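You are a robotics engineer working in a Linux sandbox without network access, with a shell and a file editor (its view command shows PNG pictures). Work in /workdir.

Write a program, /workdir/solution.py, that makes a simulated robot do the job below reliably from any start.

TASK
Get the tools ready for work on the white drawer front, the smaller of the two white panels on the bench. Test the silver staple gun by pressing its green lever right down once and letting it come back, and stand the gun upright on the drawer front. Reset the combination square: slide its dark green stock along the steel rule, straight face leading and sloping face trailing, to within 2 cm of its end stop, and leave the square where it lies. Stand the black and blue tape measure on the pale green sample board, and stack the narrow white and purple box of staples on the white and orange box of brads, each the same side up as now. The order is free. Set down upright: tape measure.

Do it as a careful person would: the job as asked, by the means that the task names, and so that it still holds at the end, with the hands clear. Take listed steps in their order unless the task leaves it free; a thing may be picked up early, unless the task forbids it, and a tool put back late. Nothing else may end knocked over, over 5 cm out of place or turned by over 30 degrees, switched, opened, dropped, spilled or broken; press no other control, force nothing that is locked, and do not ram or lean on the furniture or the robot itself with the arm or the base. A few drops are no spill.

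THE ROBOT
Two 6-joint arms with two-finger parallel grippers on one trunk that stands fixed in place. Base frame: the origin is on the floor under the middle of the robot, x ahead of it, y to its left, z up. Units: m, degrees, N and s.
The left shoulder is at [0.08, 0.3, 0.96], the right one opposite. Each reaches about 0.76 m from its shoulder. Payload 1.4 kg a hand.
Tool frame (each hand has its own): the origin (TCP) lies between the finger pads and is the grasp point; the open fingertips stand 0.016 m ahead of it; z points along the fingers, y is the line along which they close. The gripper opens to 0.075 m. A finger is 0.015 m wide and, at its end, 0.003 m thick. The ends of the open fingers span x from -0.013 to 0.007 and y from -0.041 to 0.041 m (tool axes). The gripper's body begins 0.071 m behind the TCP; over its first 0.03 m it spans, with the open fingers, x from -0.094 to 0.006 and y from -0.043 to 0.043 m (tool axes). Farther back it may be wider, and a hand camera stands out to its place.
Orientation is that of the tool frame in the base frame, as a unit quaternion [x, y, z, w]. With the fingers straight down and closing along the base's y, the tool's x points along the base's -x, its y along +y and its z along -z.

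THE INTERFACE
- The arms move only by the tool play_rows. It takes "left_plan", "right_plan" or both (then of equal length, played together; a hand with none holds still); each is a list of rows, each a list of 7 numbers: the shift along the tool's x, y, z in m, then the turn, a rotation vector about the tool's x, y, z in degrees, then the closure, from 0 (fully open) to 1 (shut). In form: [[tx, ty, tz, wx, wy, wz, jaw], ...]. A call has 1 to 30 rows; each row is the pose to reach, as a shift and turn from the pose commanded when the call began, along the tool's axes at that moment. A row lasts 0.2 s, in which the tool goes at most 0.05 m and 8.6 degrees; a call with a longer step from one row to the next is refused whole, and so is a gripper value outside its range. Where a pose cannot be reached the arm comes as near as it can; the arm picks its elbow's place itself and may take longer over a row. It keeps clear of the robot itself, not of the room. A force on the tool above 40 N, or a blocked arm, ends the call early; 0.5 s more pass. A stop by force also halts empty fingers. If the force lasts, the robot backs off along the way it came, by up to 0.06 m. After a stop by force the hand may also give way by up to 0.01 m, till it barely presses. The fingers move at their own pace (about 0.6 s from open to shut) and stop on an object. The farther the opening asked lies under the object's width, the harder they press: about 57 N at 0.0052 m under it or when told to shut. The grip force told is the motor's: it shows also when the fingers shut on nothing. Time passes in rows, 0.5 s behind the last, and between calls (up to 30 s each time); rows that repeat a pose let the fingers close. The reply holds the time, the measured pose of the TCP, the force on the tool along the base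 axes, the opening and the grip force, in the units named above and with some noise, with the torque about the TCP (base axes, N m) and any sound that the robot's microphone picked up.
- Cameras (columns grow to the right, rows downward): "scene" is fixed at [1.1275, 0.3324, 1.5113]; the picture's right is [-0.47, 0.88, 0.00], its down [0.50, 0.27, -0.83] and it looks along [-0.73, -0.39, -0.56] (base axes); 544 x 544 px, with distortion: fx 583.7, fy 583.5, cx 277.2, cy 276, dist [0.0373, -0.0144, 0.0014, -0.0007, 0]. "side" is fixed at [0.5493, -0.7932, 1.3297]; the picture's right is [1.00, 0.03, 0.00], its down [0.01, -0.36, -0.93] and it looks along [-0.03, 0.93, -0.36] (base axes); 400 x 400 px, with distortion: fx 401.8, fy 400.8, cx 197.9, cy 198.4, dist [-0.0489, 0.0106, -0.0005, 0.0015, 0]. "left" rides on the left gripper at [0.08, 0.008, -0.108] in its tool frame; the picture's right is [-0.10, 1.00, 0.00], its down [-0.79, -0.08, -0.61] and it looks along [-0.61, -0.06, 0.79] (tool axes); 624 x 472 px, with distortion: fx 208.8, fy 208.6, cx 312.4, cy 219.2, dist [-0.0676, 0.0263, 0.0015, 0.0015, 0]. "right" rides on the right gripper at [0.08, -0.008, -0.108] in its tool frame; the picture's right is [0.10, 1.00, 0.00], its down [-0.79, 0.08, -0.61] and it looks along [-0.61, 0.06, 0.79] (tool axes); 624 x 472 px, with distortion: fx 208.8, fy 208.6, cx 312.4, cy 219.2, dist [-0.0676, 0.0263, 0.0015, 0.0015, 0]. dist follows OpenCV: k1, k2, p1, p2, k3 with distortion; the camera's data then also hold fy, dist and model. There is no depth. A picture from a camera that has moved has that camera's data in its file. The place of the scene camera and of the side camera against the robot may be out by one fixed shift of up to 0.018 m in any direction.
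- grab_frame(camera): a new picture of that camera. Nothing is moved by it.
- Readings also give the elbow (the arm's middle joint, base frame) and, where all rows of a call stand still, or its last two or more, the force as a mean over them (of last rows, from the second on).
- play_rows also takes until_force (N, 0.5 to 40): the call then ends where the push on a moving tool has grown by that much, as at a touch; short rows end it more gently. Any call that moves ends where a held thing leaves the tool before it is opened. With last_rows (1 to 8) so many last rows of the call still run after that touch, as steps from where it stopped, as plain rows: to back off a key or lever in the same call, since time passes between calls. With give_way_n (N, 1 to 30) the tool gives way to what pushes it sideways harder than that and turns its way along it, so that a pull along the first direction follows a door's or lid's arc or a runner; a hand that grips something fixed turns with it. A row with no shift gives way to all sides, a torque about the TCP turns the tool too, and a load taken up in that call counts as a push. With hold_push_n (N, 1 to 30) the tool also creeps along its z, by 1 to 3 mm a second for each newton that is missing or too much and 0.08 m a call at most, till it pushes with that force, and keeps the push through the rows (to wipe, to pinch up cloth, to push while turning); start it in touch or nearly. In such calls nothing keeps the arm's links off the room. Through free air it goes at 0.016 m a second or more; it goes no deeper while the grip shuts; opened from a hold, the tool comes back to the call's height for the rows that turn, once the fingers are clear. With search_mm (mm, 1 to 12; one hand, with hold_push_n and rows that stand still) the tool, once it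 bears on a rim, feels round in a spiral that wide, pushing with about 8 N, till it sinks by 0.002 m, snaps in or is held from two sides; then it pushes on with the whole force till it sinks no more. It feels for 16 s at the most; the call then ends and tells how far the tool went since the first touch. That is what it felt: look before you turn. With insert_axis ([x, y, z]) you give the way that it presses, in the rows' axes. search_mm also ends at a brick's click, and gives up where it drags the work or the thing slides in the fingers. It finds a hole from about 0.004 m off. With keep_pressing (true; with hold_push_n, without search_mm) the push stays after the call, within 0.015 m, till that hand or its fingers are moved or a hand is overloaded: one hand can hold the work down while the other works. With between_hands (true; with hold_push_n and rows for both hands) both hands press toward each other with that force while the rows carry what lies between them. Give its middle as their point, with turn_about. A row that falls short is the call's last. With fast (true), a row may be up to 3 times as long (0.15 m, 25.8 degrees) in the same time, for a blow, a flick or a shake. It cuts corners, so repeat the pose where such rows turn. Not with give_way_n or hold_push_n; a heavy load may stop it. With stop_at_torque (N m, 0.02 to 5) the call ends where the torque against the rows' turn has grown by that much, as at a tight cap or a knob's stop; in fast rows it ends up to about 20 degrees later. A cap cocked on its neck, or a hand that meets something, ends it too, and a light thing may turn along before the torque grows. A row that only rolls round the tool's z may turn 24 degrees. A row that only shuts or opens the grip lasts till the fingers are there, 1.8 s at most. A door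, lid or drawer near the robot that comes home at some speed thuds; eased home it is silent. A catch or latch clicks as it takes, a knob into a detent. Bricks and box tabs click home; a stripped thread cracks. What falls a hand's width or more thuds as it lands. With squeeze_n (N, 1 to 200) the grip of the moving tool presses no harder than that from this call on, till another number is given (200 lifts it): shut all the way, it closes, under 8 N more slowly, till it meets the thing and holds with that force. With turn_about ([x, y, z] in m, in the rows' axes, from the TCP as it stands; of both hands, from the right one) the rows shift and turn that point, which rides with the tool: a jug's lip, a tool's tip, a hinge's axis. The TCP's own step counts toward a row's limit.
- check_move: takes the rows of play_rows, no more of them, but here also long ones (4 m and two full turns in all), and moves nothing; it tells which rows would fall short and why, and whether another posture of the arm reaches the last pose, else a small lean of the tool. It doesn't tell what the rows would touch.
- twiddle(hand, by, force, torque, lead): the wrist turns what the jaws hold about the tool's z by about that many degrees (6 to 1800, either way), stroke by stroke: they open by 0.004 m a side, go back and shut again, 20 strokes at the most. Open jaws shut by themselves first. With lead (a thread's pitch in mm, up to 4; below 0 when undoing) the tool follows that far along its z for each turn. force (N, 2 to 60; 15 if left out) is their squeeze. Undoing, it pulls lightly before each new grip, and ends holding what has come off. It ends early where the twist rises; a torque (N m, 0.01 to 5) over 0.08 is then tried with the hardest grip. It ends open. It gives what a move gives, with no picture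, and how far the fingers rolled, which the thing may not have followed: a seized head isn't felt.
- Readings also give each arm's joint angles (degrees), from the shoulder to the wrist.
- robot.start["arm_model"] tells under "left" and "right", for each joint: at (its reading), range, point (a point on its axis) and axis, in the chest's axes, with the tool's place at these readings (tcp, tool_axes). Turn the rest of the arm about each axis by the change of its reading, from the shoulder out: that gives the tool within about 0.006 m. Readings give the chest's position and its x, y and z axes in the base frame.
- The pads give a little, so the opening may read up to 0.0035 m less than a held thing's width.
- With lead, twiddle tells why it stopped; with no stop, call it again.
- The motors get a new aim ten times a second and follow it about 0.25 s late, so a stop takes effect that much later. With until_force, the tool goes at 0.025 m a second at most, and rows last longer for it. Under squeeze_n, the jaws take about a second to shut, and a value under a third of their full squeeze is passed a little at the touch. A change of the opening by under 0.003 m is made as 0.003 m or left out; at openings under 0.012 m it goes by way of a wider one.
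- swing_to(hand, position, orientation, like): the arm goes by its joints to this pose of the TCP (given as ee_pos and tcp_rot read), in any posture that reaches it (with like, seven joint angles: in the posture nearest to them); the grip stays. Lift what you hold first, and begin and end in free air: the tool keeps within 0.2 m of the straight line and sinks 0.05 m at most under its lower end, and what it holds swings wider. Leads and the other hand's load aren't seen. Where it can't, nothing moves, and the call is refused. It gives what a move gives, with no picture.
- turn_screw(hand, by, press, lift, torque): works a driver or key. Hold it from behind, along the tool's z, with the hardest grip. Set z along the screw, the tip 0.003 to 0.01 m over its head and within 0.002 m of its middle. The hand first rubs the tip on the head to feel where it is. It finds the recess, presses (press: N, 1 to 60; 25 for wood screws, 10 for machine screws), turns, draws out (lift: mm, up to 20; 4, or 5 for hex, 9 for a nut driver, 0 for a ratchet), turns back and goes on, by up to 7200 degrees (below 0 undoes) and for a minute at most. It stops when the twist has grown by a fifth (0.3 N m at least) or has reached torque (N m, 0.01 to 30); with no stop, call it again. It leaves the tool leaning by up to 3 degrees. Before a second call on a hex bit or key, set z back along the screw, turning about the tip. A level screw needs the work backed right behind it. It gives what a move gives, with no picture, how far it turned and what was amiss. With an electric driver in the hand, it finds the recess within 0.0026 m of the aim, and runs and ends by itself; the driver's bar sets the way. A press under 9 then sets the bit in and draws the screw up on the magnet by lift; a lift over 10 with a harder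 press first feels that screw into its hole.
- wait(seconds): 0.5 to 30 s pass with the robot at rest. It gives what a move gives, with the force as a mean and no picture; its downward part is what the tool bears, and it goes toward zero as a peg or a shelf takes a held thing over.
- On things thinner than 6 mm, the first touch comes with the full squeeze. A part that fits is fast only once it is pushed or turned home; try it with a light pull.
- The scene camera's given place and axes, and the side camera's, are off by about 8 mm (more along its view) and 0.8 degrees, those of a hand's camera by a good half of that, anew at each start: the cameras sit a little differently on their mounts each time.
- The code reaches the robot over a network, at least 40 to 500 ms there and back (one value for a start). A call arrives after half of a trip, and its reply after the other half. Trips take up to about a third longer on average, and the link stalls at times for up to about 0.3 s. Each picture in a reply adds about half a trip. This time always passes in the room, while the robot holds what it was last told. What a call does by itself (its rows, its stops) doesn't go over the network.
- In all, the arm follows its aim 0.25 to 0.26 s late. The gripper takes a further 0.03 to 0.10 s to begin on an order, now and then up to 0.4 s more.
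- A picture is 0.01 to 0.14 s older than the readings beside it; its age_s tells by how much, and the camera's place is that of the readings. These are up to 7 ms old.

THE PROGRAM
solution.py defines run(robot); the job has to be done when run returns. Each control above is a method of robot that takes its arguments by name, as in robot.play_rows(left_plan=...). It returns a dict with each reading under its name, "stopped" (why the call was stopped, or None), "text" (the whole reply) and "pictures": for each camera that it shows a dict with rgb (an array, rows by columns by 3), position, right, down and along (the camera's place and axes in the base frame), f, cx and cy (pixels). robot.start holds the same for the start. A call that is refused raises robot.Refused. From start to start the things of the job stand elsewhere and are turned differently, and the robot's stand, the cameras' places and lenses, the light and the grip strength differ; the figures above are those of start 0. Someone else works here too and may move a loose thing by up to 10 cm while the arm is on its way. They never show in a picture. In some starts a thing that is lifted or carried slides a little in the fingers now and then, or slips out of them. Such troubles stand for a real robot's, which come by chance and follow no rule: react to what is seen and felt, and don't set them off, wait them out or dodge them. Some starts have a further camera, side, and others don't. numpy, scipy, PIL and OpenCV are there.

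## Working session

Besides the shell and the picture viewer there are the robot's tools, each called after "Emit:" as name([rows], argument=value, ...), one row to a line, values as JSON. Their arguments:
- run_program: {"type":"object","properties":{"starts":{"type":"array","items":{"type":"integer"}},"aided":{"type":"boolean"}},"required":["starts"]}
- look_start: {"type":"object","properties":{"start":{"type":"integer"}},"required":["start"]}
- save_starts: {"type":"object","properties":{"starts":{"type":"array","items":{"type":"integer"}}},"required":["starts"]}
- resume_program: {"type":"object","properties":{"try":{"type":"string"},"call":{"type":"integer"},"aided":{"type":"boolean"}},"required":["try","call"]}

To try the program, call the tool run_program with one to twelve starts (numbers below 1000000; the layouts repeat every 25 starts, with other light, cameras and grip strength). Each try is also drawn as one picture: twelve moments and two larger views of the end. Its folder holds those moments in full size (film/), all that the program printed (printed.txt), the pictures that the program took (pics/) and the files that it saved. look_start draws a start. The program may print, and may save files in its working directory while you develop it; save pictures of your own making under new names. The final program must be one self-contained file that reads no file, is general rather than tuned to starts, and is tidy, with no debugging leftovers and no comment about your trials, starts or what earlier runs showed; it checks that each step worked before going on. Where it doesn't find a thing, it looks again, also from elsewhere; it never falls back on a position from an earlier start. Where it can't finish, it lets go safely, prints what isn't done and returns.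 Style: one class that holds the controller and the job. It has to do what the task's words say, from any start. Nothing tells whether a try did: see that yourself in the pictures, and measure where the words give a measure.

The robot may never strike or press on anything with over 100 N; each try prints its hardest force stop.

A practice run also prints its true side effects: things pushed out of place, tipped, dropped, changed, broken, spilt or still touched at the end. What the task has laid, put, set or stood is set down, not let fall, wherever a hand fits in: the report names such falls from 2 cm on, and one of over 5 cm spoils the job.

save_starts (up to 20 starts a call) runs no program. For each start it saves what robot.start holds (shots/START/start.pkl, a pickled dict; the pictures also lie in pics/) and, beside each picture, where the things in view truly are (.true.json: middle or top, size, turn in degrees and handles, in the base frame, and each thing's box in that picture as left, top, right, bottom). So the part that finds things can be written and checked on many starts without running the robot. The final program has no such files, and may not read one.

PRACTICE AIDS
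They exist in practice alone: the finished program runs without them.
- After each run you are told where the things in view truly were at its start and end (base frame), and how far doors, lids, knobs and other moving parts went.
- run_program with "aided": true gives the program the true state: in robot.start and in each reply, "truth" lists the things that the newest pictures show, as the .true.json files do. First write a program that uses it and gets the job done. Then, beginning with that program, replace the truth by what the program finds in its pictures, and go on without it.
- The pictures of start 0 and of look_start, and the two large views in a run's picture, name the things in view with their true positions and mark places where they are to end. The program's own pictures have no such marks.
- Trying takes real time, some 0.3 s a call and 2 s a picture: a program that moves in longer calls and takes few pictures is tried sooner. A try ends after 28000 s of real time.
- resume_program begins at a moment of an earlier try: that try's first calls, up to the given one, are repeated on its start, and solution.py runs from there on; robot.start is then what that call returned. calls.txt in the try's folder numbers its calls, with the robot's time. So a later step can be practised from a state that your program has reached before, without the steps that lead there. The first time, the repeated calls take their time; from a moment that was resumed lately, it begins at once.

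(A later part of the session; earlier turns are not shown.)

Emit:
run_program(starts=[189,171,172,173,174,175,176,177,180,181,183,184])

```text
start 189: the program ran to its end; ended at 355 s after 213 calls; force stops 0; side effects: none; picture: runs/052_start189/film.png
truly, at the start (base frame, m): staple gun lever middle [0.53, -0.175, 0.985], turned to -0.0 degrees (shut 0.0, open 18.0); staple gun middle [0.53, -0.15, 0.942], turned -90.0 degrees; drawer front middle [0.717, -0.008, 0.889], turned -83.0 degrees; tape measure middle [0.423, -0.11, 0.913], turned 85.0 degrees; painted sample board middle [0.53, -0.185, 0.886], turned -90.0 degrees; square stock middle [0.559, 0.091, 0.888], slid to 0.08 (shut 0.0, open 0.18); staple box middle [0.442, 0.096, 0.892], turned -68.0 degrees; brad box middle [0.43, -0.21, 0.895], turned -90.0 degrees; combination square middle [0.52, 0.08, 0.881], turned -90.0 degrees; lamp lead connector middle [0.675, -0.345, 0.884], turned -90.0 degrees; lamp lead middle [0.68, -0.405, 0.883]; lamp lead splice middle [0.68, -0.48, 0.883], turned -90.0 degrees
truly, at the end (base frame, m): staple gun lever middle [0.724, -0.082, 0.984], turned to -0.0 degrees (shut 0.0, open 18.0); staple gun middle [0.722, -0.057, 0.941], turned -84.0 degrees; drawer front middle [0.718, -0.008, 0.889], turned -84.0 degrees; tape measure middle [0.527, -0.186, 0.925], turned 61.0 degrees; painted sample board middle [0.53, -0.184, 0.886], turned -90.0 degrees; square stock middle [0.559, 0.171, 0.888], slid to 0.0 (shut 0.0, open 0.18); staple box middle [0.43, -0.209, 0.922], turned -90.0 degrees; brad box middle [0.43, -0.21, 0.895], turned -90.0 degrees; combination square middle [0.52, 0.08, 0.881], turned -90.0 degrees;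 lamp lead connector middle [0.675, -0.345, 0.884], turned -90.0 degrees; impact driver direction switch middle [0.744, -0.386, 1.122], turned to -24.0 degrees (shut -24.0, open 24.0); lamp lead middle [0.68, -0.405, 0.883]
truly, parts that move: staple gun lever turns from 0 (shut) to 18 (open) degrees: -0 at the start, -0 to 18 on the way, -0 at the end; square stock slides from 0 (shut) to 180 (open) mm: 80 at the start, -0 to 80 on the way, 0 at the end; impact driver direction switch turns from -24 (shut) to 24 (open) degrees: -24 at the start, -24 to -24 on the way, -24 at the end; impact driver trigger slides from 0 (shut) to 8 (open) mm: -0 at the start, -0 to -0 on the way, -0 at the end; impact driver battery left release key turns from 0 (shut) to 8 (open) degrees: -0 at the start, -0 to -0 on the way, -0 at the end; fourth hinge screw slides from 0 (shut) to 12 (open) mm: 12 at the start, 12 to 12 on the way, 12 at the end; third hinge screw slides from 0 (shut) to 12 (open) mm: 0 at the start, 0 to 0 on the way, 0 at the end; cordless drill battery right release key turns from 0 (shut) to 8 (open) degrees: -0 at the start, -0 to -0 on the way, -0 at the end
The tools are ready.

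start 171: the program ran to its end; ended at 368 s after 215 calls; force stops 0; side effects: none; picture: runs/052_start171/film.png
truly, at the start (base frame, m): staple gun lever middle [0.53, -0.125, 0.985], turned to -0.0 degrees (shut 0.0, open 18.0); staple gun middle [0.53, -0.1, 0.942], turned -90.0 degrees; drawer front middle [0.7, 0.05, 0.889], turned -90.0 degrees; tape measure middle [0.421, -0.011, 0.913], turned 97.0 degrees; painted sample board middle [0.53, -0.135, 0.886], turned -90.0 degrees; square stock middle [0.559, 0.141, 0.888], slid to 0.08 (shut 0.0, open 0.18); staple box middle [0.443, 0.094, 0.892], turned -24.0 degrees; brad box middle [0.43, -0.16, 0.895], turned -90.0 degrees; combination square middle [0.52, 0.13, 0.881], turned -90.0 degrees; lamp lead connector middle [0.675, -0.295, 0.884], turned -90.0 degrees; lamp lead middle [0.68, -0.355, 0.883]; lamp lead splice middle [0.68, -0.43, 0.883], turned -90.0 degrees; cross-head screwdriver middle [0.52, -0.695, 0.895], turned -90.0 degrees; lamp lead middle [0.68, -0.505, 0.883]
truly, at the end (base frame, m): staple gun lever middle [0.699, -0.025, 0.984], turned to -0.0 degrees (shut 0.0, open 18.0); staple gun middle [0.7, 0.0, 0.941], turned -90.0 degrees; drawer front middle [0.7, 0.05, 0.889], turned -90.0 degrees; tape measure middle [0.529, -0.134, 0.925], turned 90.0 degrees; painted sample board middle [0.53, -0.134, 0.886], turned -90.0 degrees; square stock middle [0.559, 0.22, 0.888], slid to 0.0012 (shut 0.0, open 0.18); staple box middle [0.426, -0.16, 0.922], turned -60.0 degrees; brad box middle [0.43, -0.16, 0.895], turned -90.0 degrees; combination square middle [0.52, 0.13, 0.881], turned -90.0 degrees; lamp lead connector middle [0.675, -0.295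, 0.884], turned -90.0 degrees; impact driver direction switch middle [0.744, -0.336, 1.122], turned to -24.0 degrees (shut -24.0, open 24.0); lamp lead middle [0.68, -0.355, 0.883]; lamp lead splice middle [0.68, -0.43, 0.883], turned -90.0 degrees
truly, parts that move: staple gun lever turns from 0 (shut) to 18 (open) degrees: -0 at the start, -0 to 17.7 on the way, -0 at the end; square stock slides from 0 (shut) to 180 (open) mm: 80 at the start, 1.2 to 80 on the way, 1.2 at the end; impact driver direction switch turns from -24 (shut) to 24 (open) degrees: -24 at the start, -24 to -24 on the way, -24 at the end; impact driver trigger slides from 0 (shut) to 8 (open) mm: -0 at the start, -0 to -0 on the way, -0 at the end; impact driver battery left release key turns from 0 (shut) to 8 (open) degrees: -0 at the start, -0 to -0 on the way, -0 at the end; fourth hinge screw slides from 0 (shut) to 12 (open) mm: 12 at the start, 12 to 12 on the way, 12 at the end; third hinge screw slides from 0 (shut) to 12 (open) mm: 0 at the start, 0 to 0 on the way, 0 at the end; second hinge screw slides from 0 (shut) to 12 (open) mm: 0 at the start, 0 to 0 on the way, 0 at the end
The tools are ready.

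start 172: the program ran to its end; ended at 356 s after 217 calls; force stops 0; side effects: none; picture: runs/052_start172/film.png
truly, at the start (base frame, m): staple gun lever middle [0.53, -0.125, 0.985], turned to -0.0 degrees (shut 0.0, open 18.0); staple gun middle [0.53, -0.1, 0.942], turned -90.0 degrees; drawer front middle [0.715, 0.013, 0.889], turned -86.0 degrees; tape measure middle [0.43, -0.04, 0.913], turned -90.0 degrees; painted sample board middle [0.53, -0.135, 0.886], turned -90.0 degrees; square stock middle [0.559, 0.141, 0.888], slid to 0.08 (shut 0.0, open 0.18); staple box middle [0.444, 0.141, 0.892], turned 60.0 degrees; brad box middle [0.43, -0.16, 0.895], turned -90.0 degrees; combination square middle [0.52, 0.13, 0.881], turned -90.0 degrees; lamp lead connector middle [0.675, -0.295, 0.884], turned -90.0 degrees; lamp lead middle [0.68, -0.355, 0.883]; lamp lead splice middle [0.68, -0.43, 0.883], turned -90.0 degrees; cross-head screwdriver middle [0.52, -0.695, 0.895], turned -90.0 degrees; lamp lead middle [0.68, -0.505, 0.883]
truly, at the end (base frame, m): staple gun lever middle [0.717, -0.057, 0.984], turned to -0.0 degrees (shut 0.0, open 18.0); staple gun middle [0.715, -0.032, 0.941], turned -86.0 degrees; drawer front middle [0.715, 0.013, 0.889], turned -86.0 degrees; tape measure middle [0.528, -0.134, 0.925], turned -121.0 degrees; painted sample board middle [0.53, -0.134, 0.886], turned -90.0 degrees; square stock middle [0.559, 0.219, 0.888], slid to 0.0019 (shut 0.0, open 0.18); staple box middle [0.43, -0.162, 0.922], turned 90.0 degrees; brad box middle [0.43, -0.16, 0.895], turned -90.0 degrees; combination square middle [0.52, 0.13, 0.881], turned -90.0 degrees; lamp lead connector middle [0.675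, -0.295, 0.884], turned -90.0 degrees; impact driver direction switch middle [0.744, -0.336, 1.122], turned to -24.0 degrees (shut -24.0, open 24.0); lamp lead middle [0.68, -0.355, 0.883]; lamp lead splice middle [0.68, -0.43, 0.883], turned -90.0 degrees
truly, parts that move: staple gun lever turns from 0 (shut) to 18 (open) degrees: -0 at the start, -0 to 18 on the way, -0 at the end; square stock slides from 0 (shut) to 180 (open) mm: 80 at the start, 1.9 to 80 on the way, 1.9 at the end; impact driver direction switch turns from -24 (shut) to 24 (open) degrees: -24 at the start, -24 to -24 on the way, -24 at the end; impact driver trigger slides from 0 (shut) to 8 (open) mm: -0 at the start, -0 to -0 on the way, -0 at the end; impact driver battery left release key turns from 0 (shut) to 8 (open) degrees: -0 at the start, -0 to -0 on the way, -0 at the end; fourth hinge screw slides from 0 (shut) to 12 (open) mm: 12 at the start, 12 to 12 on the way, 12 at the end; third hinge screw slides from 0 (shut) to 12 (open) mm: 0 at the start, 0 to 0 on the way, 0 at the end; cordless drill battery right release key turns from 0 (shut) to 8 (open) degrees: -0 at the start, -0 to -0 on the way, -0 at the end
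The tools are ready.

start 173: the program ran to its end; ended at 381 s after 219 calls; force stops 0; side effects: none; picture: runs/052_start173/film.png
truly, at the start (base frame, m): staple gun lever middle [0.53, -0.175, 0.985], turned to -0.0 degrees (shut 0.0, open 18.0); staple gun middle [0.53, -0.15, 0.942], turned -90.0 degrees; drawer front middle [0.698, -0.012, 0.889], turned 89.0 degrees; tape measure middle [0.43, -0.09, 0.913], turned -90.0 degrees; painted sample board middle [0.53, -0.185, 0.886], turned -90.0 degrees; square stock middle [0.559, 0.091, 0.888], slid to 0.08 (shut 0.0, open 0.18); staple box middle [0.469, 0.029, 0.892], turned -93.0 degrees; brad box middle [0.43, -0.21, 0.895], turned -90.0 degrees; combination square middle [0.52, 0.08, 0.881], turned -90.0 degrees; lamp lead connector middle [0.675, -0.345, 0.884], turned -90.0 degrees; lamp lead middle [0.68, -0.405, 0.883]; lamp lead splice middle [0.68, -0.48, 0.883], turned -90.0 degrees
truly, at the end (base frame, m): staple gun lever middle [0.696, -0.107, 0.984], turned to -0.0 degrees (shut 0.0, open 18.0); staple gun middle [0.696, -0.082, 0.941], turned -91.0 degrees; drawer front middle [0.698, -0.012, 0.889], turned 89.0 degrees; tape measure middle [0.53, -0.184, 0.925], turned -105.0 degrees; painted sample board middle [0.53, -0.184, 0.886], turned -90.0 degrees; square stock middle [0.56, 0.17, 0.888], slid to 0.0 (shut 0.0, open 0.18); staple box middle [0.427, -0.211, 0.922], turned -90.0 degrees; brad box middle [0.43, -0.21, 0.895], turned -90.0 degrees; combination square middle [0.521, 0.08, 0.881], turned -90.0 degrees; lamp lead connector middle [0.675, -0.345, 0.884], turned -90.0 degrees; impact driver direction switch middle [0.744, -0.386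, 1.122], turned to -24.0 degrees (shut -24.0, open 24.0); lamp lead middle [0.68, -0.405, 0.883]
truly, parts that move: staple gun lever turns from 0 (shut) to 18 (open) degrees: -0 at the start, -0 to 17.9 on the way, -0 at the end; square stock slides from 0 (shut) to 180 (open) mm: 80 at the start, -0 to 80 on the way, 0 at the end; impact driver direction switch turns from -24 (shut) to 24 (open) degrees: -24 at the start, -24 to -24 on the way, -24 at the end; impact driver trigger slides from 0 (shut) to 8 (open) mm: -0 at the start, -0 to -0 on the way, -0 at the end; impact driver battery left release key turns from 0 (shut) to 8 (open) degrees: -0 at the start, -0 to -0 on the way, -0 at the end; third hinge screw slides from 0 (shut) to 12 (open) mm: 0 at the start, 0 to 0 on the way, 0 at the end; impact driver chuck turns from 0 (shut) to 360 (open) degrees: 0 at the start, 0 to 0 on the way, 0 at the end; cordless drill battery right release key turns from 0 (shut) to 8 (open) degrees: -0 at the start, -0 to -0 on the way, -0 at the end
The tools are ready.

start 174: the program ran to its end; ended at 435 s after 216 calls; force stops 0; side effects: none; picture: runs/052_start174/film.png
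truly, at the start (base frame, m): staple gun lever middle [0.53, -0.225, 0.985], turned to -0.0 degrees (shut 0.0, open 18.0); staple gun middle [0.53, -0.2, 0.942], turned -90.0 degrees; drawer front middle [0.7, -0.05, 0.889], turned -90.0 degrees; tape measure middle [0.429, -0.131, 0.913], turned -101.0 degrees; painted sample board middle [0.53, -0.235, 0.886], turned -90.0 degrees; square stock middle [0.559, 0.041, 0.888], slid to 0.08 (shut 0.0, open 0.18); staple box middle [0.454, -0.001, 0.892], turned -133.0 degrees; brad box middle [0.43, -0.26, 0.895], turned -90.0 degrees; combination square middle [0.52, 0.03, 0.881], turned -90.0 degrees; lamp lead connector middle [0.675, -0.395, 0.884], turned -90.0 degrees; lamp lead middle [0.68, -0.455, 0.883]; lamp lead splice middle [0.68, -0.53, 0.883], turned -90.0 degrees
truly, at the end (base frame, m): staple gun lever middle [0.703, -0.147, 0.984], turned to -0.0 degrees (shut 0.0, open 18.0); staple gun middle [0.703, -0.122, 0.941], turned -90.0 degrees; drawer front middle [0.7, -0.05, 0.889], turned -90.0 degrees; tape measure middle [0.53, -0.234, 0.925], turned -122.0 degrees; painted sample board middle [0.53, -0.234, 0.886], turned -90.0 degrees; square stock middle [0.561, 0.12, 0.888], slid to 0.0 (shut 0.0, open 0.18); staple box middle [0.431, -0.257, 0.922], turned -90.0 degrees; brad box middle [0.43, -0.26, 0.895], turned -90.0 degrees; combination square middle [0.521, 0.03, 0.881], turned -90.0 degrees; lamp lead connector middle [0.675, -0.395, 0.884], turned -90.0 degrees; impact driver direction switch middle [0.744, -0.436, 1.122], turned to -24.0 degrees (shut -24.0, open 24.0)
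truly, parts that move: staple gun lever turns from 0 (shut) to 18 (open) degrees: -0 at the start, -0 to 18 on the way, -0 at the end; square stock slides from 0 (shut) to 180 (open) mm: 80 at the start, -0 to 80 on the way, 0 at the end; impact driver direction switch turns from -24 (shut) to 24 (open) degrees: -24 at the start, -24 to -24 on the way, -24 at the end; impact driver battery left release key turns from 0 (shut) to 8 (open) degrees: -0 at the start, -0 to -0 on the way, -0 at the end; impact driver trigger slides from 0 (shut) to 8 (open) mm: -0 at the start, -0 to -0 on the way, -0 at the end; fourth hinge screw slides from 0 (shut) to 12 (open) mm: 12 at the start, 12 to 12 on the way, 12 at the end; third hinge screw slides from 0 (shut) to 12 (open) mm: 0 at the start, 0 to 0 on the way, 0 at the end; impact driver chuck turns from 0 (shut) to 360 (open) degrees: 0 at the start, 0 to 0 on the way, 0 at the end
The tools are ready.

start 175: the program ran to its end; ended at 404 s after 215 calls; force stops 0; side effects: none; picture: runs/052_start175/film.png
truly, at the start (base frame, m): staple gun lever middle [0.53, -0.125, 0.985], turned to -0.0 degrees (shut 0.0, open 18.0); staple gun middle [0.53, -0.1, 0.942], turned -90.0 degrees; drawer front middle [0.719, 0.062, 0.889], turned -86.0 degrees; tape measure middle [0.43, -0.04, 0.913], turned -90.0 degrees; painted sample board middle [0.53, -0.135, 0.886], turned -90.0 degrees; square stock middle [0.559, 0.141, 0.888], slid to 0.08 (shut 0.0, open 0.18); staple box middle [0.458, 0.066, 0.892], turned -98.0 degrees; brad box middle [0.43, -0.16, 0.895], turned -90.0 degrees; combination square middle [0.52, 0.13, 0.881], turned -90.0 degrees; lamp lead connector middle [0.675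, -0.295, 0.884], turned -90.0 degrees; lamp lead middle [0.68, -0.355, 0.883]; lamp lead splice middle [0.68, -0.43, 0.883], turned -90.0 degrees; cross-head screwdriver middle [0.52, -0.695, 0.895], turned -90.0 degrees; lamp lead middle [0.68, -0.505, 0.883]
truly, at the end (base frame, m): staple gun lever middle [0.727, -0.011, 0.984], turned to -0.0 degrees (shut 0.0, open 18.0); staple gun middle [0.725, 0.014, 0.941], turned -86.0 degrees; drawer front middle [0.719, 0.062, 0.889], turned -86.0 degrees; tape measure middle [0.529, -0.133, 0.925], turned -106.0 degrees; painted sample board middle [0.53, -0.134, 0.886], turned -90.0 degrees; square stock middle [0.559, 0.219, 0.888], slid to 0.0017 (shut 0.0, open 0.18); staple box middle [0.429, -0.159, 0.922], turned -90.0 degrees; brad box middle [0.43, -0.16, 0.895], turned -90.0 degrees; combination square middle [0.52, 0.13, 0.881], turned -90.0 degrees; lamp lead connector middle [0.675, -0.295, 0.884], turned -90.0 degrees; impact driver direction switch middle [0.744, -0.336, 1.122], turned to -24.0 degrees (shut -24.0, open 24.0); lamp lead middle [0.68, -0.355, 0.883]; lamp lead splice middle [0.68, -0.43, 0.883], turned -90.0 degrees
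truly, parts that move: staple gun lever turns from 0 (shut) to 18 (open) degrees: -0 at the start, -0 to 18 on the way, -0 at the end; square stock slides from 0 (shut) to 180 (open) mm: 80 at the start, 1.7 to 80 on the way, 1.7 at the end; impact driver direction switch turns from -24 (shut) to 24 (open) degrees: -24 at the start, -24 to -24 on the way, -24 at the end; impact driver battery left release key turns from 0 (shut) to 8 (open) degrees: -0 at the start, -0 to -0 on the way, -0 at the end; impact driver trigger slides from 0 (shut) to 8 (open) mm: -0 at the start, -0 to -0 on the way, -0 at the end; fourth hinge screw slides from 0 (shut) to 12 (open) mm: 12 at the start, 12 to 12 on the way, 12 at the end; third hinge screw slides from 0 (shut) to 12 (open) mm: 0 at the start, 0 to 0 on the way, 0 at the end; second hinge screw slides from 0 (shut) to 12 (open) mm: 0 at the start, 0 to 0 on the way, 0 at the end
The tools are ready.

start 176: the program ran to its end; ended at 439 s after 221 calls; force stops 0; side effects: none; picture: runs/052_start176/film.png
truly, at the start (base frame, m): staple gun lever middle [0.53, -0.175, 0.985], turned to -0.0 degrees (shut 0.0, open 18.0); staple gun middle [0.53, -0.15, 0.942], turned -90.0 degrees; drawer front middle [0.717, -0.038, 0.889], turned 88.0 degrees; tape measure middle [0.43, -0.09, 0.913], turned -90.0 degrees; painted sample board middle [0.53, -0.185, 0.886], turned -90.0 degrees; square stock middle [0.559, 0.091, 0.888], slid to 0.08 (shut 0.0, open 0.18); staple box middle [0.441, 0.035, 0.892], turned -71.0 degrees; brad box middle [0.43, -0.21, 0.895], turned -90.0 degrees; combination square middle [0.52, 0.08, 0.881], turned -90.0 degrees; lamp lead connector middle [0.675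, -0.345, 0.884], turned -90.0 degrees; lamp lead middle [0.68, -0.405, 0.883]
truly, at the end (base frame, m): staple gun lever middle [0.711, -0.108, 0.984], turned to -0.0 degrees (shut 0.0, open 18.0); staple gun middle [0.712, -0.083, 0.941], turned -92.0 degrees; drawer front middle [0.717, -0.038, 0.889], turned 88.0 degrees; tape measure middle [0.529, -0.183, 0.925], turned -106.0 degrees; painted sample board middle [0.53, -0.184, 0.886], turned -90.0 degrees; square stock middle [0.559, 0.17, 0.888], slid to 0.0003 (shut 0.0, open 0.18); staple box middle [0.431, -0.21, 0.922], turned -90.0 degrees; brad box middle [0.43, -0.21, 0.895], turned -90.0 degrees; combination square middle [0.52, 0.08, 0.881], turned -90.0 degrees; lamp lead connector middle [0.675, -0.345, 0.884], turned -90.0 degrees; impact driver direction switch middle [0.744, -0.386, 1.122], turned to -24.0 degrees (shut -24.0, open 24.0); lamp lead middle [0.68, -0.405, 0.883]
truly, parts that move: staple gun lever turns from 0 (shut) to 18 (open) degrees: -0 at the start, -0 to 18 on the way, -0 at the end; square stock slides from 0 (shut) to 180 (open) mm: 80 at the start, 0.3 to 80 on the way, 0.3 at the end; impact driver direction switch turns from -24 (shut) to 24 (open) degrees: -24 at the start, -24 to -24 on the way, -24 at the end; impact driver trigger slides from 0 (shut) to 8 (open) mm: -0 at the start, -0 to -0 on the way, -0 at the end; impact driver battery left release key turns from 0 (shut) to 8 (open) degrees: -0 at the start, -0 to -0 on the way, -0 at the end; impact driver chuck turns from 0 (shut) to 360 (open) degrees: 0 at the start, 0 to 0 on the way, 0 at the end; cordless drill battery right release key turns from 0 (shut) to 8 (open) degrees: -0 at the start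, -0 to -0 on the way, -0 at the end
The tools are ready.

start 177: the program ran to its end; ended at 359 s after 214 calls; force stops 0; side effects: none; picture: runs/052_start177/film.png
truly, at the start (base frame, m): staple gun lever middle [0.53, -0.175, 0.985], turned to -0.0 degrees (shut 0.0, open 18.0); staple gun middle [0.53, -0.15, 0.942], turned -90.0 degrees; drawer front middle [0.7, 0.0, 0.889], turned -90.0 degrees; tape measure middle [0.43, -0.09, 0.913], turned -90.0 degrees; painted sample board middle [0.53, -0.185, 0.886], turned -90.0 degrees; square stock middle [0.559, 0.091, 0.888], slid to 0.08 (shut 0.0, open 0.18); staple box middle [0.448, 0.014, 0.892], turned 119.0 degrees; brad box middle [0.43, -0.21, 0.895], turned -90.0 degrees; combination square middle [0.52, 0.08, 0.881], turned -90.0 degrees; lamp lead connector middle [0.675, -0.345, 0.884], turned -90.0 degrees; lamp lead middle [0.68, -0.405, 0.883]; lamp lead splice middle [0.68, -0.48, 0.883], turned -90.0 degrees
truly, at the end (base frame, m): staple gun lever middle [0.697, -0.093, 0.984], turned to -0.0 degrees (shut 0.0, open 18.0); staple gun middle [0.697, -0.068, 0.941], turned -91.0 degrees; drawer front middle [0.7, 0.0, 0.889], turned -90.0 degrees; tape measure middle [0.53, -0.183, 0.925], turned -121.0 degrees; painted sample board middle [0.53, -0.184, 0.886], turned -90.0 degrees; square stock middle [0.56, 0.171, 0.888], slid to 0.0 (shut 0.0, open 0.18); staple box middle [0.43, -0.21, 0.922], turned 90.0 degrees; brad box middle [0.43, -0.21, 0.895], turned -90.0 degrees; combination square middle [0.521, 0.08, 0.881], turned -90.0 degrees; lamp lead connector middle [0.675, -0.345, 0.884], turned -90.0 degrees; impact driver direction switch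 middle [0.744, -0.386, 1.122], turned to -24.0 degrees (shut -24.0, open 24.0); lamp lead middle [0.68, -0.405, 0.883]
truly, parts that move: staple gun lever turns from 0 (shut) to 18 (open) degrees: -0 at the start, -0 to 18 on the way, -0 at the end; square stock slides from 0 (shut) to 180 (open) mm: 80 at the start, -0 to 80 on the way, 0 at the end; impact driver direction switch turns from -24 (shut) to 24 (open) degrees: -24 at the start, -24 to -24 on the way, -24 at the end; impact driver trigger slides from 0 (shut) to 8 (open) mm: -0 at the start, -0 to -0 on the way, -0 at the end; impact driver battery left release key turns from 0 (shut) to 8 (open) degrees: -0 at the start, -0 to -0 on the way, -0 at the end; fourth hinge screw slides from 0 (shut) to 12 (open) mm: 12 at the start, 12 to 12 on the way, 12 at the end; third hinge screw slides from 0 (shut) to 12 (open) mm: 0 at the start, 0 to 0 on the way, 0 at the end; cordless drill battery right release key turns from 0 (shut) to 8 (open) degrees: -0 at the start, -0 to -0 on the way, -0 at the end
The tools are ready.

start 180: the program ran to its end; ended at 428 s after 220 calls; force stops 0; side effects: none; picture: runs/052_start180/film.png
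truly, at the start (base frame, m): staple gun lever middle [0.53, -0.125, 0.985], turned to -0.0 degrees (shut 0.0, open 18.0); staple gun middle [0.53, -0.1, 0.942], turned -90.0 degrees; drawer front middle [0.718, 0.06, 0.889], turned 93.0 degrees; tape measure middle [0.419, -0.055, 0.913], turned 82.0 degrees; painted sample board middle [0.53, -0.135, 0.886], turned -90.0 degrees; square stock middle [0.559, 0.141, 0.888], slid to 0.08 (shut 0.0, open 0.18); staple box middle [0.451, 0.101, 0.892], turned 172.0 degrees; brad box middle [0.43, -0.16, 0.895], turned -90.0 degrees; combination square middle [0.52, 0.13, 0.881], turned -90.0 degrees; lamp lead connector middle [0.675, -0.295, 0.884], turned -90.0 degrees; lamp lead middle [0.68, -0.355, 0.883]; lamp lead splice middle [0.68, -0.43, 0.883], turned -90.0 degrees; cross-head screwdriver middle [0.52, -0.695, 0.895], turned -90.0 degrees; lamp lead middle [0.68, -0.505, 0.883]
truly, at the end (base frame, m): staple gun lever middle [0.719, -0.014, 0.984], turned to -0.0 degrees (shut 0.0, open 18.0); staple gun middle [0.718, 0.011, 0.941], turned -87.0 degrees; drawer front middle [0.718, 0.06, 0.889], turned 93.0 degrees; tape measure middle [0.528, -0.135, 0.925], turned 74.0 degrees; painted sample board middle [0.53, -0.134, 0.886], turned -90.0 degrees; square stock middle [0.559, 0.22, 0.888], slid to 0.0 (shut 0.0, open 0.18); staple box middle [0.425, -0.159, 0.922], turned 104.0 degrees; brad box middle [0.43, -0.16, 0.895], turned -90.0 degrees; combination square middle [0.52, 0.13, 0.881], turned -90.0 degrees; lamp lead connector middle [0.675, -0.295, 0.884], turned -90.0 degrees; lamp lead middle [0.68, -0.355, 0.883]; impact driver direction switch middle [0.744, -0.336, 1.122], turned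 to -24.0 degrees (shut -24.0, open 24.0); lamp lead splice middle [0.68, -0.43, 0.883], turned -90.0 degrees
truly, parts that move: staple gun lever turns from 0 (shut) to 18 (open) degrees: -0 at the start, -0 to 17.8 on the way, -0 at the end; square stock slides from 0 (shut) to 180 (open) mm: 80 at the start, -0 to 80 on the way, 0 at the end; impact driver direction switch turns from -24 (shut) to 24 (open) degrees: -24 at the start, -24 to -24 on the way, -24 at the end; impact driver trigger slides from 0 (shut) to 8 (open) mm: -0 at the start, -0 to -0 on the way, -0 at the end; impact driver battery left release key turns from 0 (shut) to 8 (open) degrees: -0 at the start, -0 to -0 on the way, -0 at the end; third hinge screw slides from 0 (shut) to 12 (open) mm: 0 at the start, 0 to 0 on the way, 0 at the end; first hinge screw slides from 0 (shut) to 12 (open) mm: 0 at the start, 0 to 0 on the way, 0 at the end; cordless drill battery right release key turns from 0 (shut) to 8 (open) degrees: -0 at the start, -0 to -0 on the way, -0 at the end
The tools are ready.

start 181: the program ran to its end; ended at 511 s after 249 calls; force stops 0; side effects: none; picture: runs/052_start181/film.png
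truly, at the start (base frame, m): staple gun lever middle [0.53, -0.175, 0.985], turned to -0.0 degrees (shut 0.0, open 18.0); staple gun middle [0.53, -0.15, 0.942], turned -90.0 degrees; drawer front middle [0.7, 0.0, 0.889], turned -90.0 degrees; tape measure middle [0.417, -0.084, 0.913], turned -84.0 degrees; painted sample board middle [0.53, -0.185, 0.886], turned -90.0 degrees; square stock middle [0.559, 0.091, 0.888], slid to 0.08 (shut 0.0, open 0.18); staple box middle [0.444, 0.044, 0.892], turned 95.0 degrees; brad box middle [0.43, -0.21, 0.895], turned -90.0 degrees; combination square middle [0.52, 0.08, 0.881], turned -90.0 degrees; lamp lead connector middle [0.675, -0.345, 0.884], turned -90.0 degrees; lamp lead middle [0.68, -0.405, 0.883]; lamp lead splice middle [0.68, -0.48, 0.883], turned -90.0 degrees
truly, at the end (base frame, m): staple gun lever middle [0.7, -0.074, 0.984], turned to -0.0 degrees (shut 0.0, open 18.0); staple gun middle [0.7, -0.049, 0.941], turned -91.0 degrees; drawer front middle [0.7, 0.0, 0.889], turned -90.0 degrees; tape measure middle [0.527, -0.186, 0.925], turned -106.0 degrees; painted sample board middle [0.53, -0.184, 0.886], turned -90.0 degrees; square stock middle [0.56, 0.171, 0.888], slid to 0.0 (shut 0.0, open 0.18); staple box middle [0.429, -0.209, 0.922], turned 90.0 degrees; brad box middle [0.43, -0.21, 0.895], turned -90.0 degrees; combination square middle [0.521, 0.08, 0.881], turned -90.0 degrees; lamp lead connector middle [0.675, -0.345, 0.884], turned -90.0 degrees; impact driver direction switch middle [0.744, -0.386, 1.122], turned to -24.0 degrees (shut -24.0, open 24.0); lamp lead middle [0.68, -0.405, 0.883]
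truly, parts that move: staple gun lever turns from 0 (shut) to 18 (open) degrees: -0 at the start, -0 to 18 on the way, -0 at the end; square stock slides from 0 (shut) to 180 (open) mm: 80 at the start, -0 to 80.1 on the way, 0 at the end; impact driver direction switch turns from -24 (shut) to 24 (open) degrees: -24 at the start, -24 to -24 on the way, -24 at the end; impact driver trigger slides from 0 (shut) to 8 (open) mm: -0 at the start, -0 to -0 on the way, -0 at the end; impact driver battery left release key turns from 0 (shut) to 8 (open) degrees: -0 at the start, -0 to -0 on the way, -0 at the end; fourth hinge screw slides from 0 (shut) to 12 (open) mm: 12 at the start, 12 to 12 on the way, 12 at the end; third hinge screw slides from 0 (shut) to 12 (open) mm: 0 at the start, 0 to 0 on the way, 0 at the end; cordless drill battery right release key turns from 0 (shut) to 8 (open) degrees: -0 at the start, -0 to -0 on the way, -0 at the end
Trying to stand the tape on the sample board: the tape slid down in the fingers.
The tools are ready.

start 183: the program ran to its end; ended at 417 s after 225 calls; force stops 0; side effects: none; picture: runs/052_start183/film.png
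truly, at the start (base frame, m): staple gun lever middle [0.53, -0.175, 0.985], turned to -0.0 degrees (shut 0.0, open 18.0); staple gun middle [0.53, -0.15, 0.942], turned -90.0 degrees; drawer front middle [0.7, 0.0, 0.889], turned -90.0 degrees; tape measure middle [0.443, -0.004, 0.913], turned 127.0 degrees; painted sample board middle [0.53, -0.185, 0.886], turned -90.0 degrees; square stock middle [0.559, 0.091, 0.888], slid to 0.08 (shut 0.0, open 0.18); staple box middle [0.454, 0.109, 0.892], turned -132.0 degrees; brad box middle [0.42, -0.218, 0.895], turned 88.0 degrees; combination square middle [0.52, 0.08, 0.881], turned -90.0 degrees; lamp lead connector middle [0.675, -0.345, 0.884], turned -90.0 degrees; lamp lead middle [0.68, -0.405, 0.883]
truly, at the end (base frame, m): staple gun lever middle [0.703, -0.075, 0.984], turned to -0.0 degrees (shut 0.0, open 18.0); staple gun middle [0.703, -0.05, 0.941], turned -90.0 degrees; drawer front middle [0.7, 0.0, 0.889], turned -90.0 degrees; tape measure middle [0.515, -0.185, 0.925], turned 135.0 degrees; painted sample board middle [0.53, -0.184, 0.886], turned -90.0 degrees; square stock middle [0.559, 0.168, 0.888], slid to 0.003 (shut 0.0, open 0.18); staple box middle [0.419, -0.221, 0.922], turned -122.0 degrees; brad box middle [0.42, -0.218, 0.895], turned 88.0 degrees; combination square middle [0.52, 0.08, 0.881], turned -90.0 degrees; lamp lead connector middle [0.675, -0.345, 0.884], turned -90.0 degrees; impact driver direction switch middle [0.744, -0.386, 1.122], turned to -24.0 degrees (shut -24.0, open 24.0); lamp lead middle [0.68, -0.405, 0.883]
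truly, parts that move: staple gun lever turns from 0 (shut) to 18 (open) degrees: -0 at the start, -0 to 18 on the way, -0 at the end; square stock slides from 0 (shut) to 180 (open) mm: 80 at the start, 3 to 80 on the way, 3 at the end; impact driver direction switch turns from -24 (shut) to 24 (open) degrees: -24 at the start, -24 to -24 on the way, -24 at the end; impact driver trigger slides from 0 (shut) to 8 (open) mm: -0 at the start, -0 to -0 on the way, -0 at the end; impact driver battery left release key turns from 0 (shut) to 8 (open) degrees: -0 at the start, -0 to -0 on the way, -0 at the end; fourth hinge screw slides from 0 (shut) to 12 (open) mm: 12 at the start, 12 to 12 on the way, 12 at the end; third hinge screw slides from 0 (shut) to 12 (open) mm: 0 at the start, 0 to 0 on the way, 0 at the end; cordless drill battery right release key turns from 0 (shut) to 8 (open) degrees: -0 at the start, -0 to -0 on the way, -0 at the end
The tools are ready.

start 184: the program ran to its end; ended at 478 s after 237 calls; force stops 0; side effects: none; picture: runs/052_start184/film.png
truly, at the start (base frame, m): staple gun lever middle [0.53, -0.125, 0.985], turned to -0.0 degrees (shut 0.0, open 18.0); staple gun middle [0.53, -0.1, 0.942], turned -90.0 degrees; drawer front middle [0.716, -0.018, 0.889], turned 92.0 degrees; tape measure middle [0.415, -0.06, 0.913], turned 89.0 degrees; painted sample board middle [0.53, -0.135, 0.886], turned -90.0 degrees; square stock middle [0.559, 0.141, 0.888], slid to 0.08 (shut 0.0, open 0.18); staple box middle [0.483, 0.123, 0.892], turned 86.0 degrees; brad box middle [0.43, -0.16, 0.895], turned -90.0 degrees; combination square middle [0.52, 0.13, 0.881], turned -90.0 degrees; lamp lead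 connector middle [0.675, -0.295, 0.884], turned -90.0 degrees; lamp lead middle [0.68, -0.355, 0.883]; lamp lead splice middle [0.68, -0.43, 0.883], turned -90.0 degrees; cross-head screwdriver middle [0.52, -0.695, 0.895], turned -90.0 degrees; lamp lead middle [0.68, -0.505, 0.883]
truly, at the end (base frame, m): staple gun lever middle [0.721, -0.092, 0.984], turned to -0.0 degrees (shut 0.0, open 18.0); staple gun middle [0.72, -0.067, 0.941], turned -88.0 degrees; drawer front middle [0.716, -0.018, 0.889], turned 92.0 degrees; tape measure middle [0.53, -0.131, 0.925], turned 60.0 degrees; painted sample board middle [0.53, -0.134, 0.886], turned -90.0 degrees; square stock middle [0.561, 0.218, 0.888], slid to 0.0031 (shut 0.0, open 0.18); staple box middle [0.429, -0.163, 0.922], turned 90.0 degrees; brad box middle [0.43, -0.16, 0.895], turned -90.0 degrees; combination square middle [0.52, 0.131, 0.881], turned -91.0 degrees; lamp lead connector middle [0.675, -0.295, 0.884], turned -90.0 degrees; impact driver direction switch middle [0.744, -0.336, 1.122], turned to -24.0 degrees (shut -24.0, open 24.0); lamp lead middle [0.68, -0.355, 0.883]; lamp lead splice middle [0.68, -0.43, 0.883], turned -90.0 degrees
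truly, parts that move: staple gun lever turns from 0 (shut) to 18 (open) degrees: -0 at the start, -0 to 18 on the way, -0 at the end; square stock slides from 0 (shut) to 180 (open) mm: 80 at the start, 3.1 to 80 on the way, 3.1 at the end; impact driver direction switch turns from -24 (shut) to 24 (open) degrees: -24 at the start, -24 to -24 on the way, -24 at the end; impact driver trigger slides from 0 (shut) to 8 (open) mm: -0 at the start, -0 to -0 on the way, -0 at the end; impact driver battery left release key turns from 0 (shut) to 8 (open) degrees: -0 at the start, -0 to -0 on the way, -0 at the end; impact driver chuck turns from 0 (shut) to 360 (open) degrees: 0 at the start, 0 to 0 on the way, 0 at the end; third hinge screw slides from 0 (shut) to 12 (open) mm: 0 at the start, 0 to 0 on the way, 0 at the end; first hinge screw slides from 0 (shut) to 12 (open) mm: 0 at the start, 0 to 0 on the way, 0 at the end
The tools are ready.
```

```bash
cd /workdir; cp solution.py backup/final_052.py; cp -r src backup/src_052; cmp solution.py runs/052_start181/solution.py && echo same
```

```text
same
```

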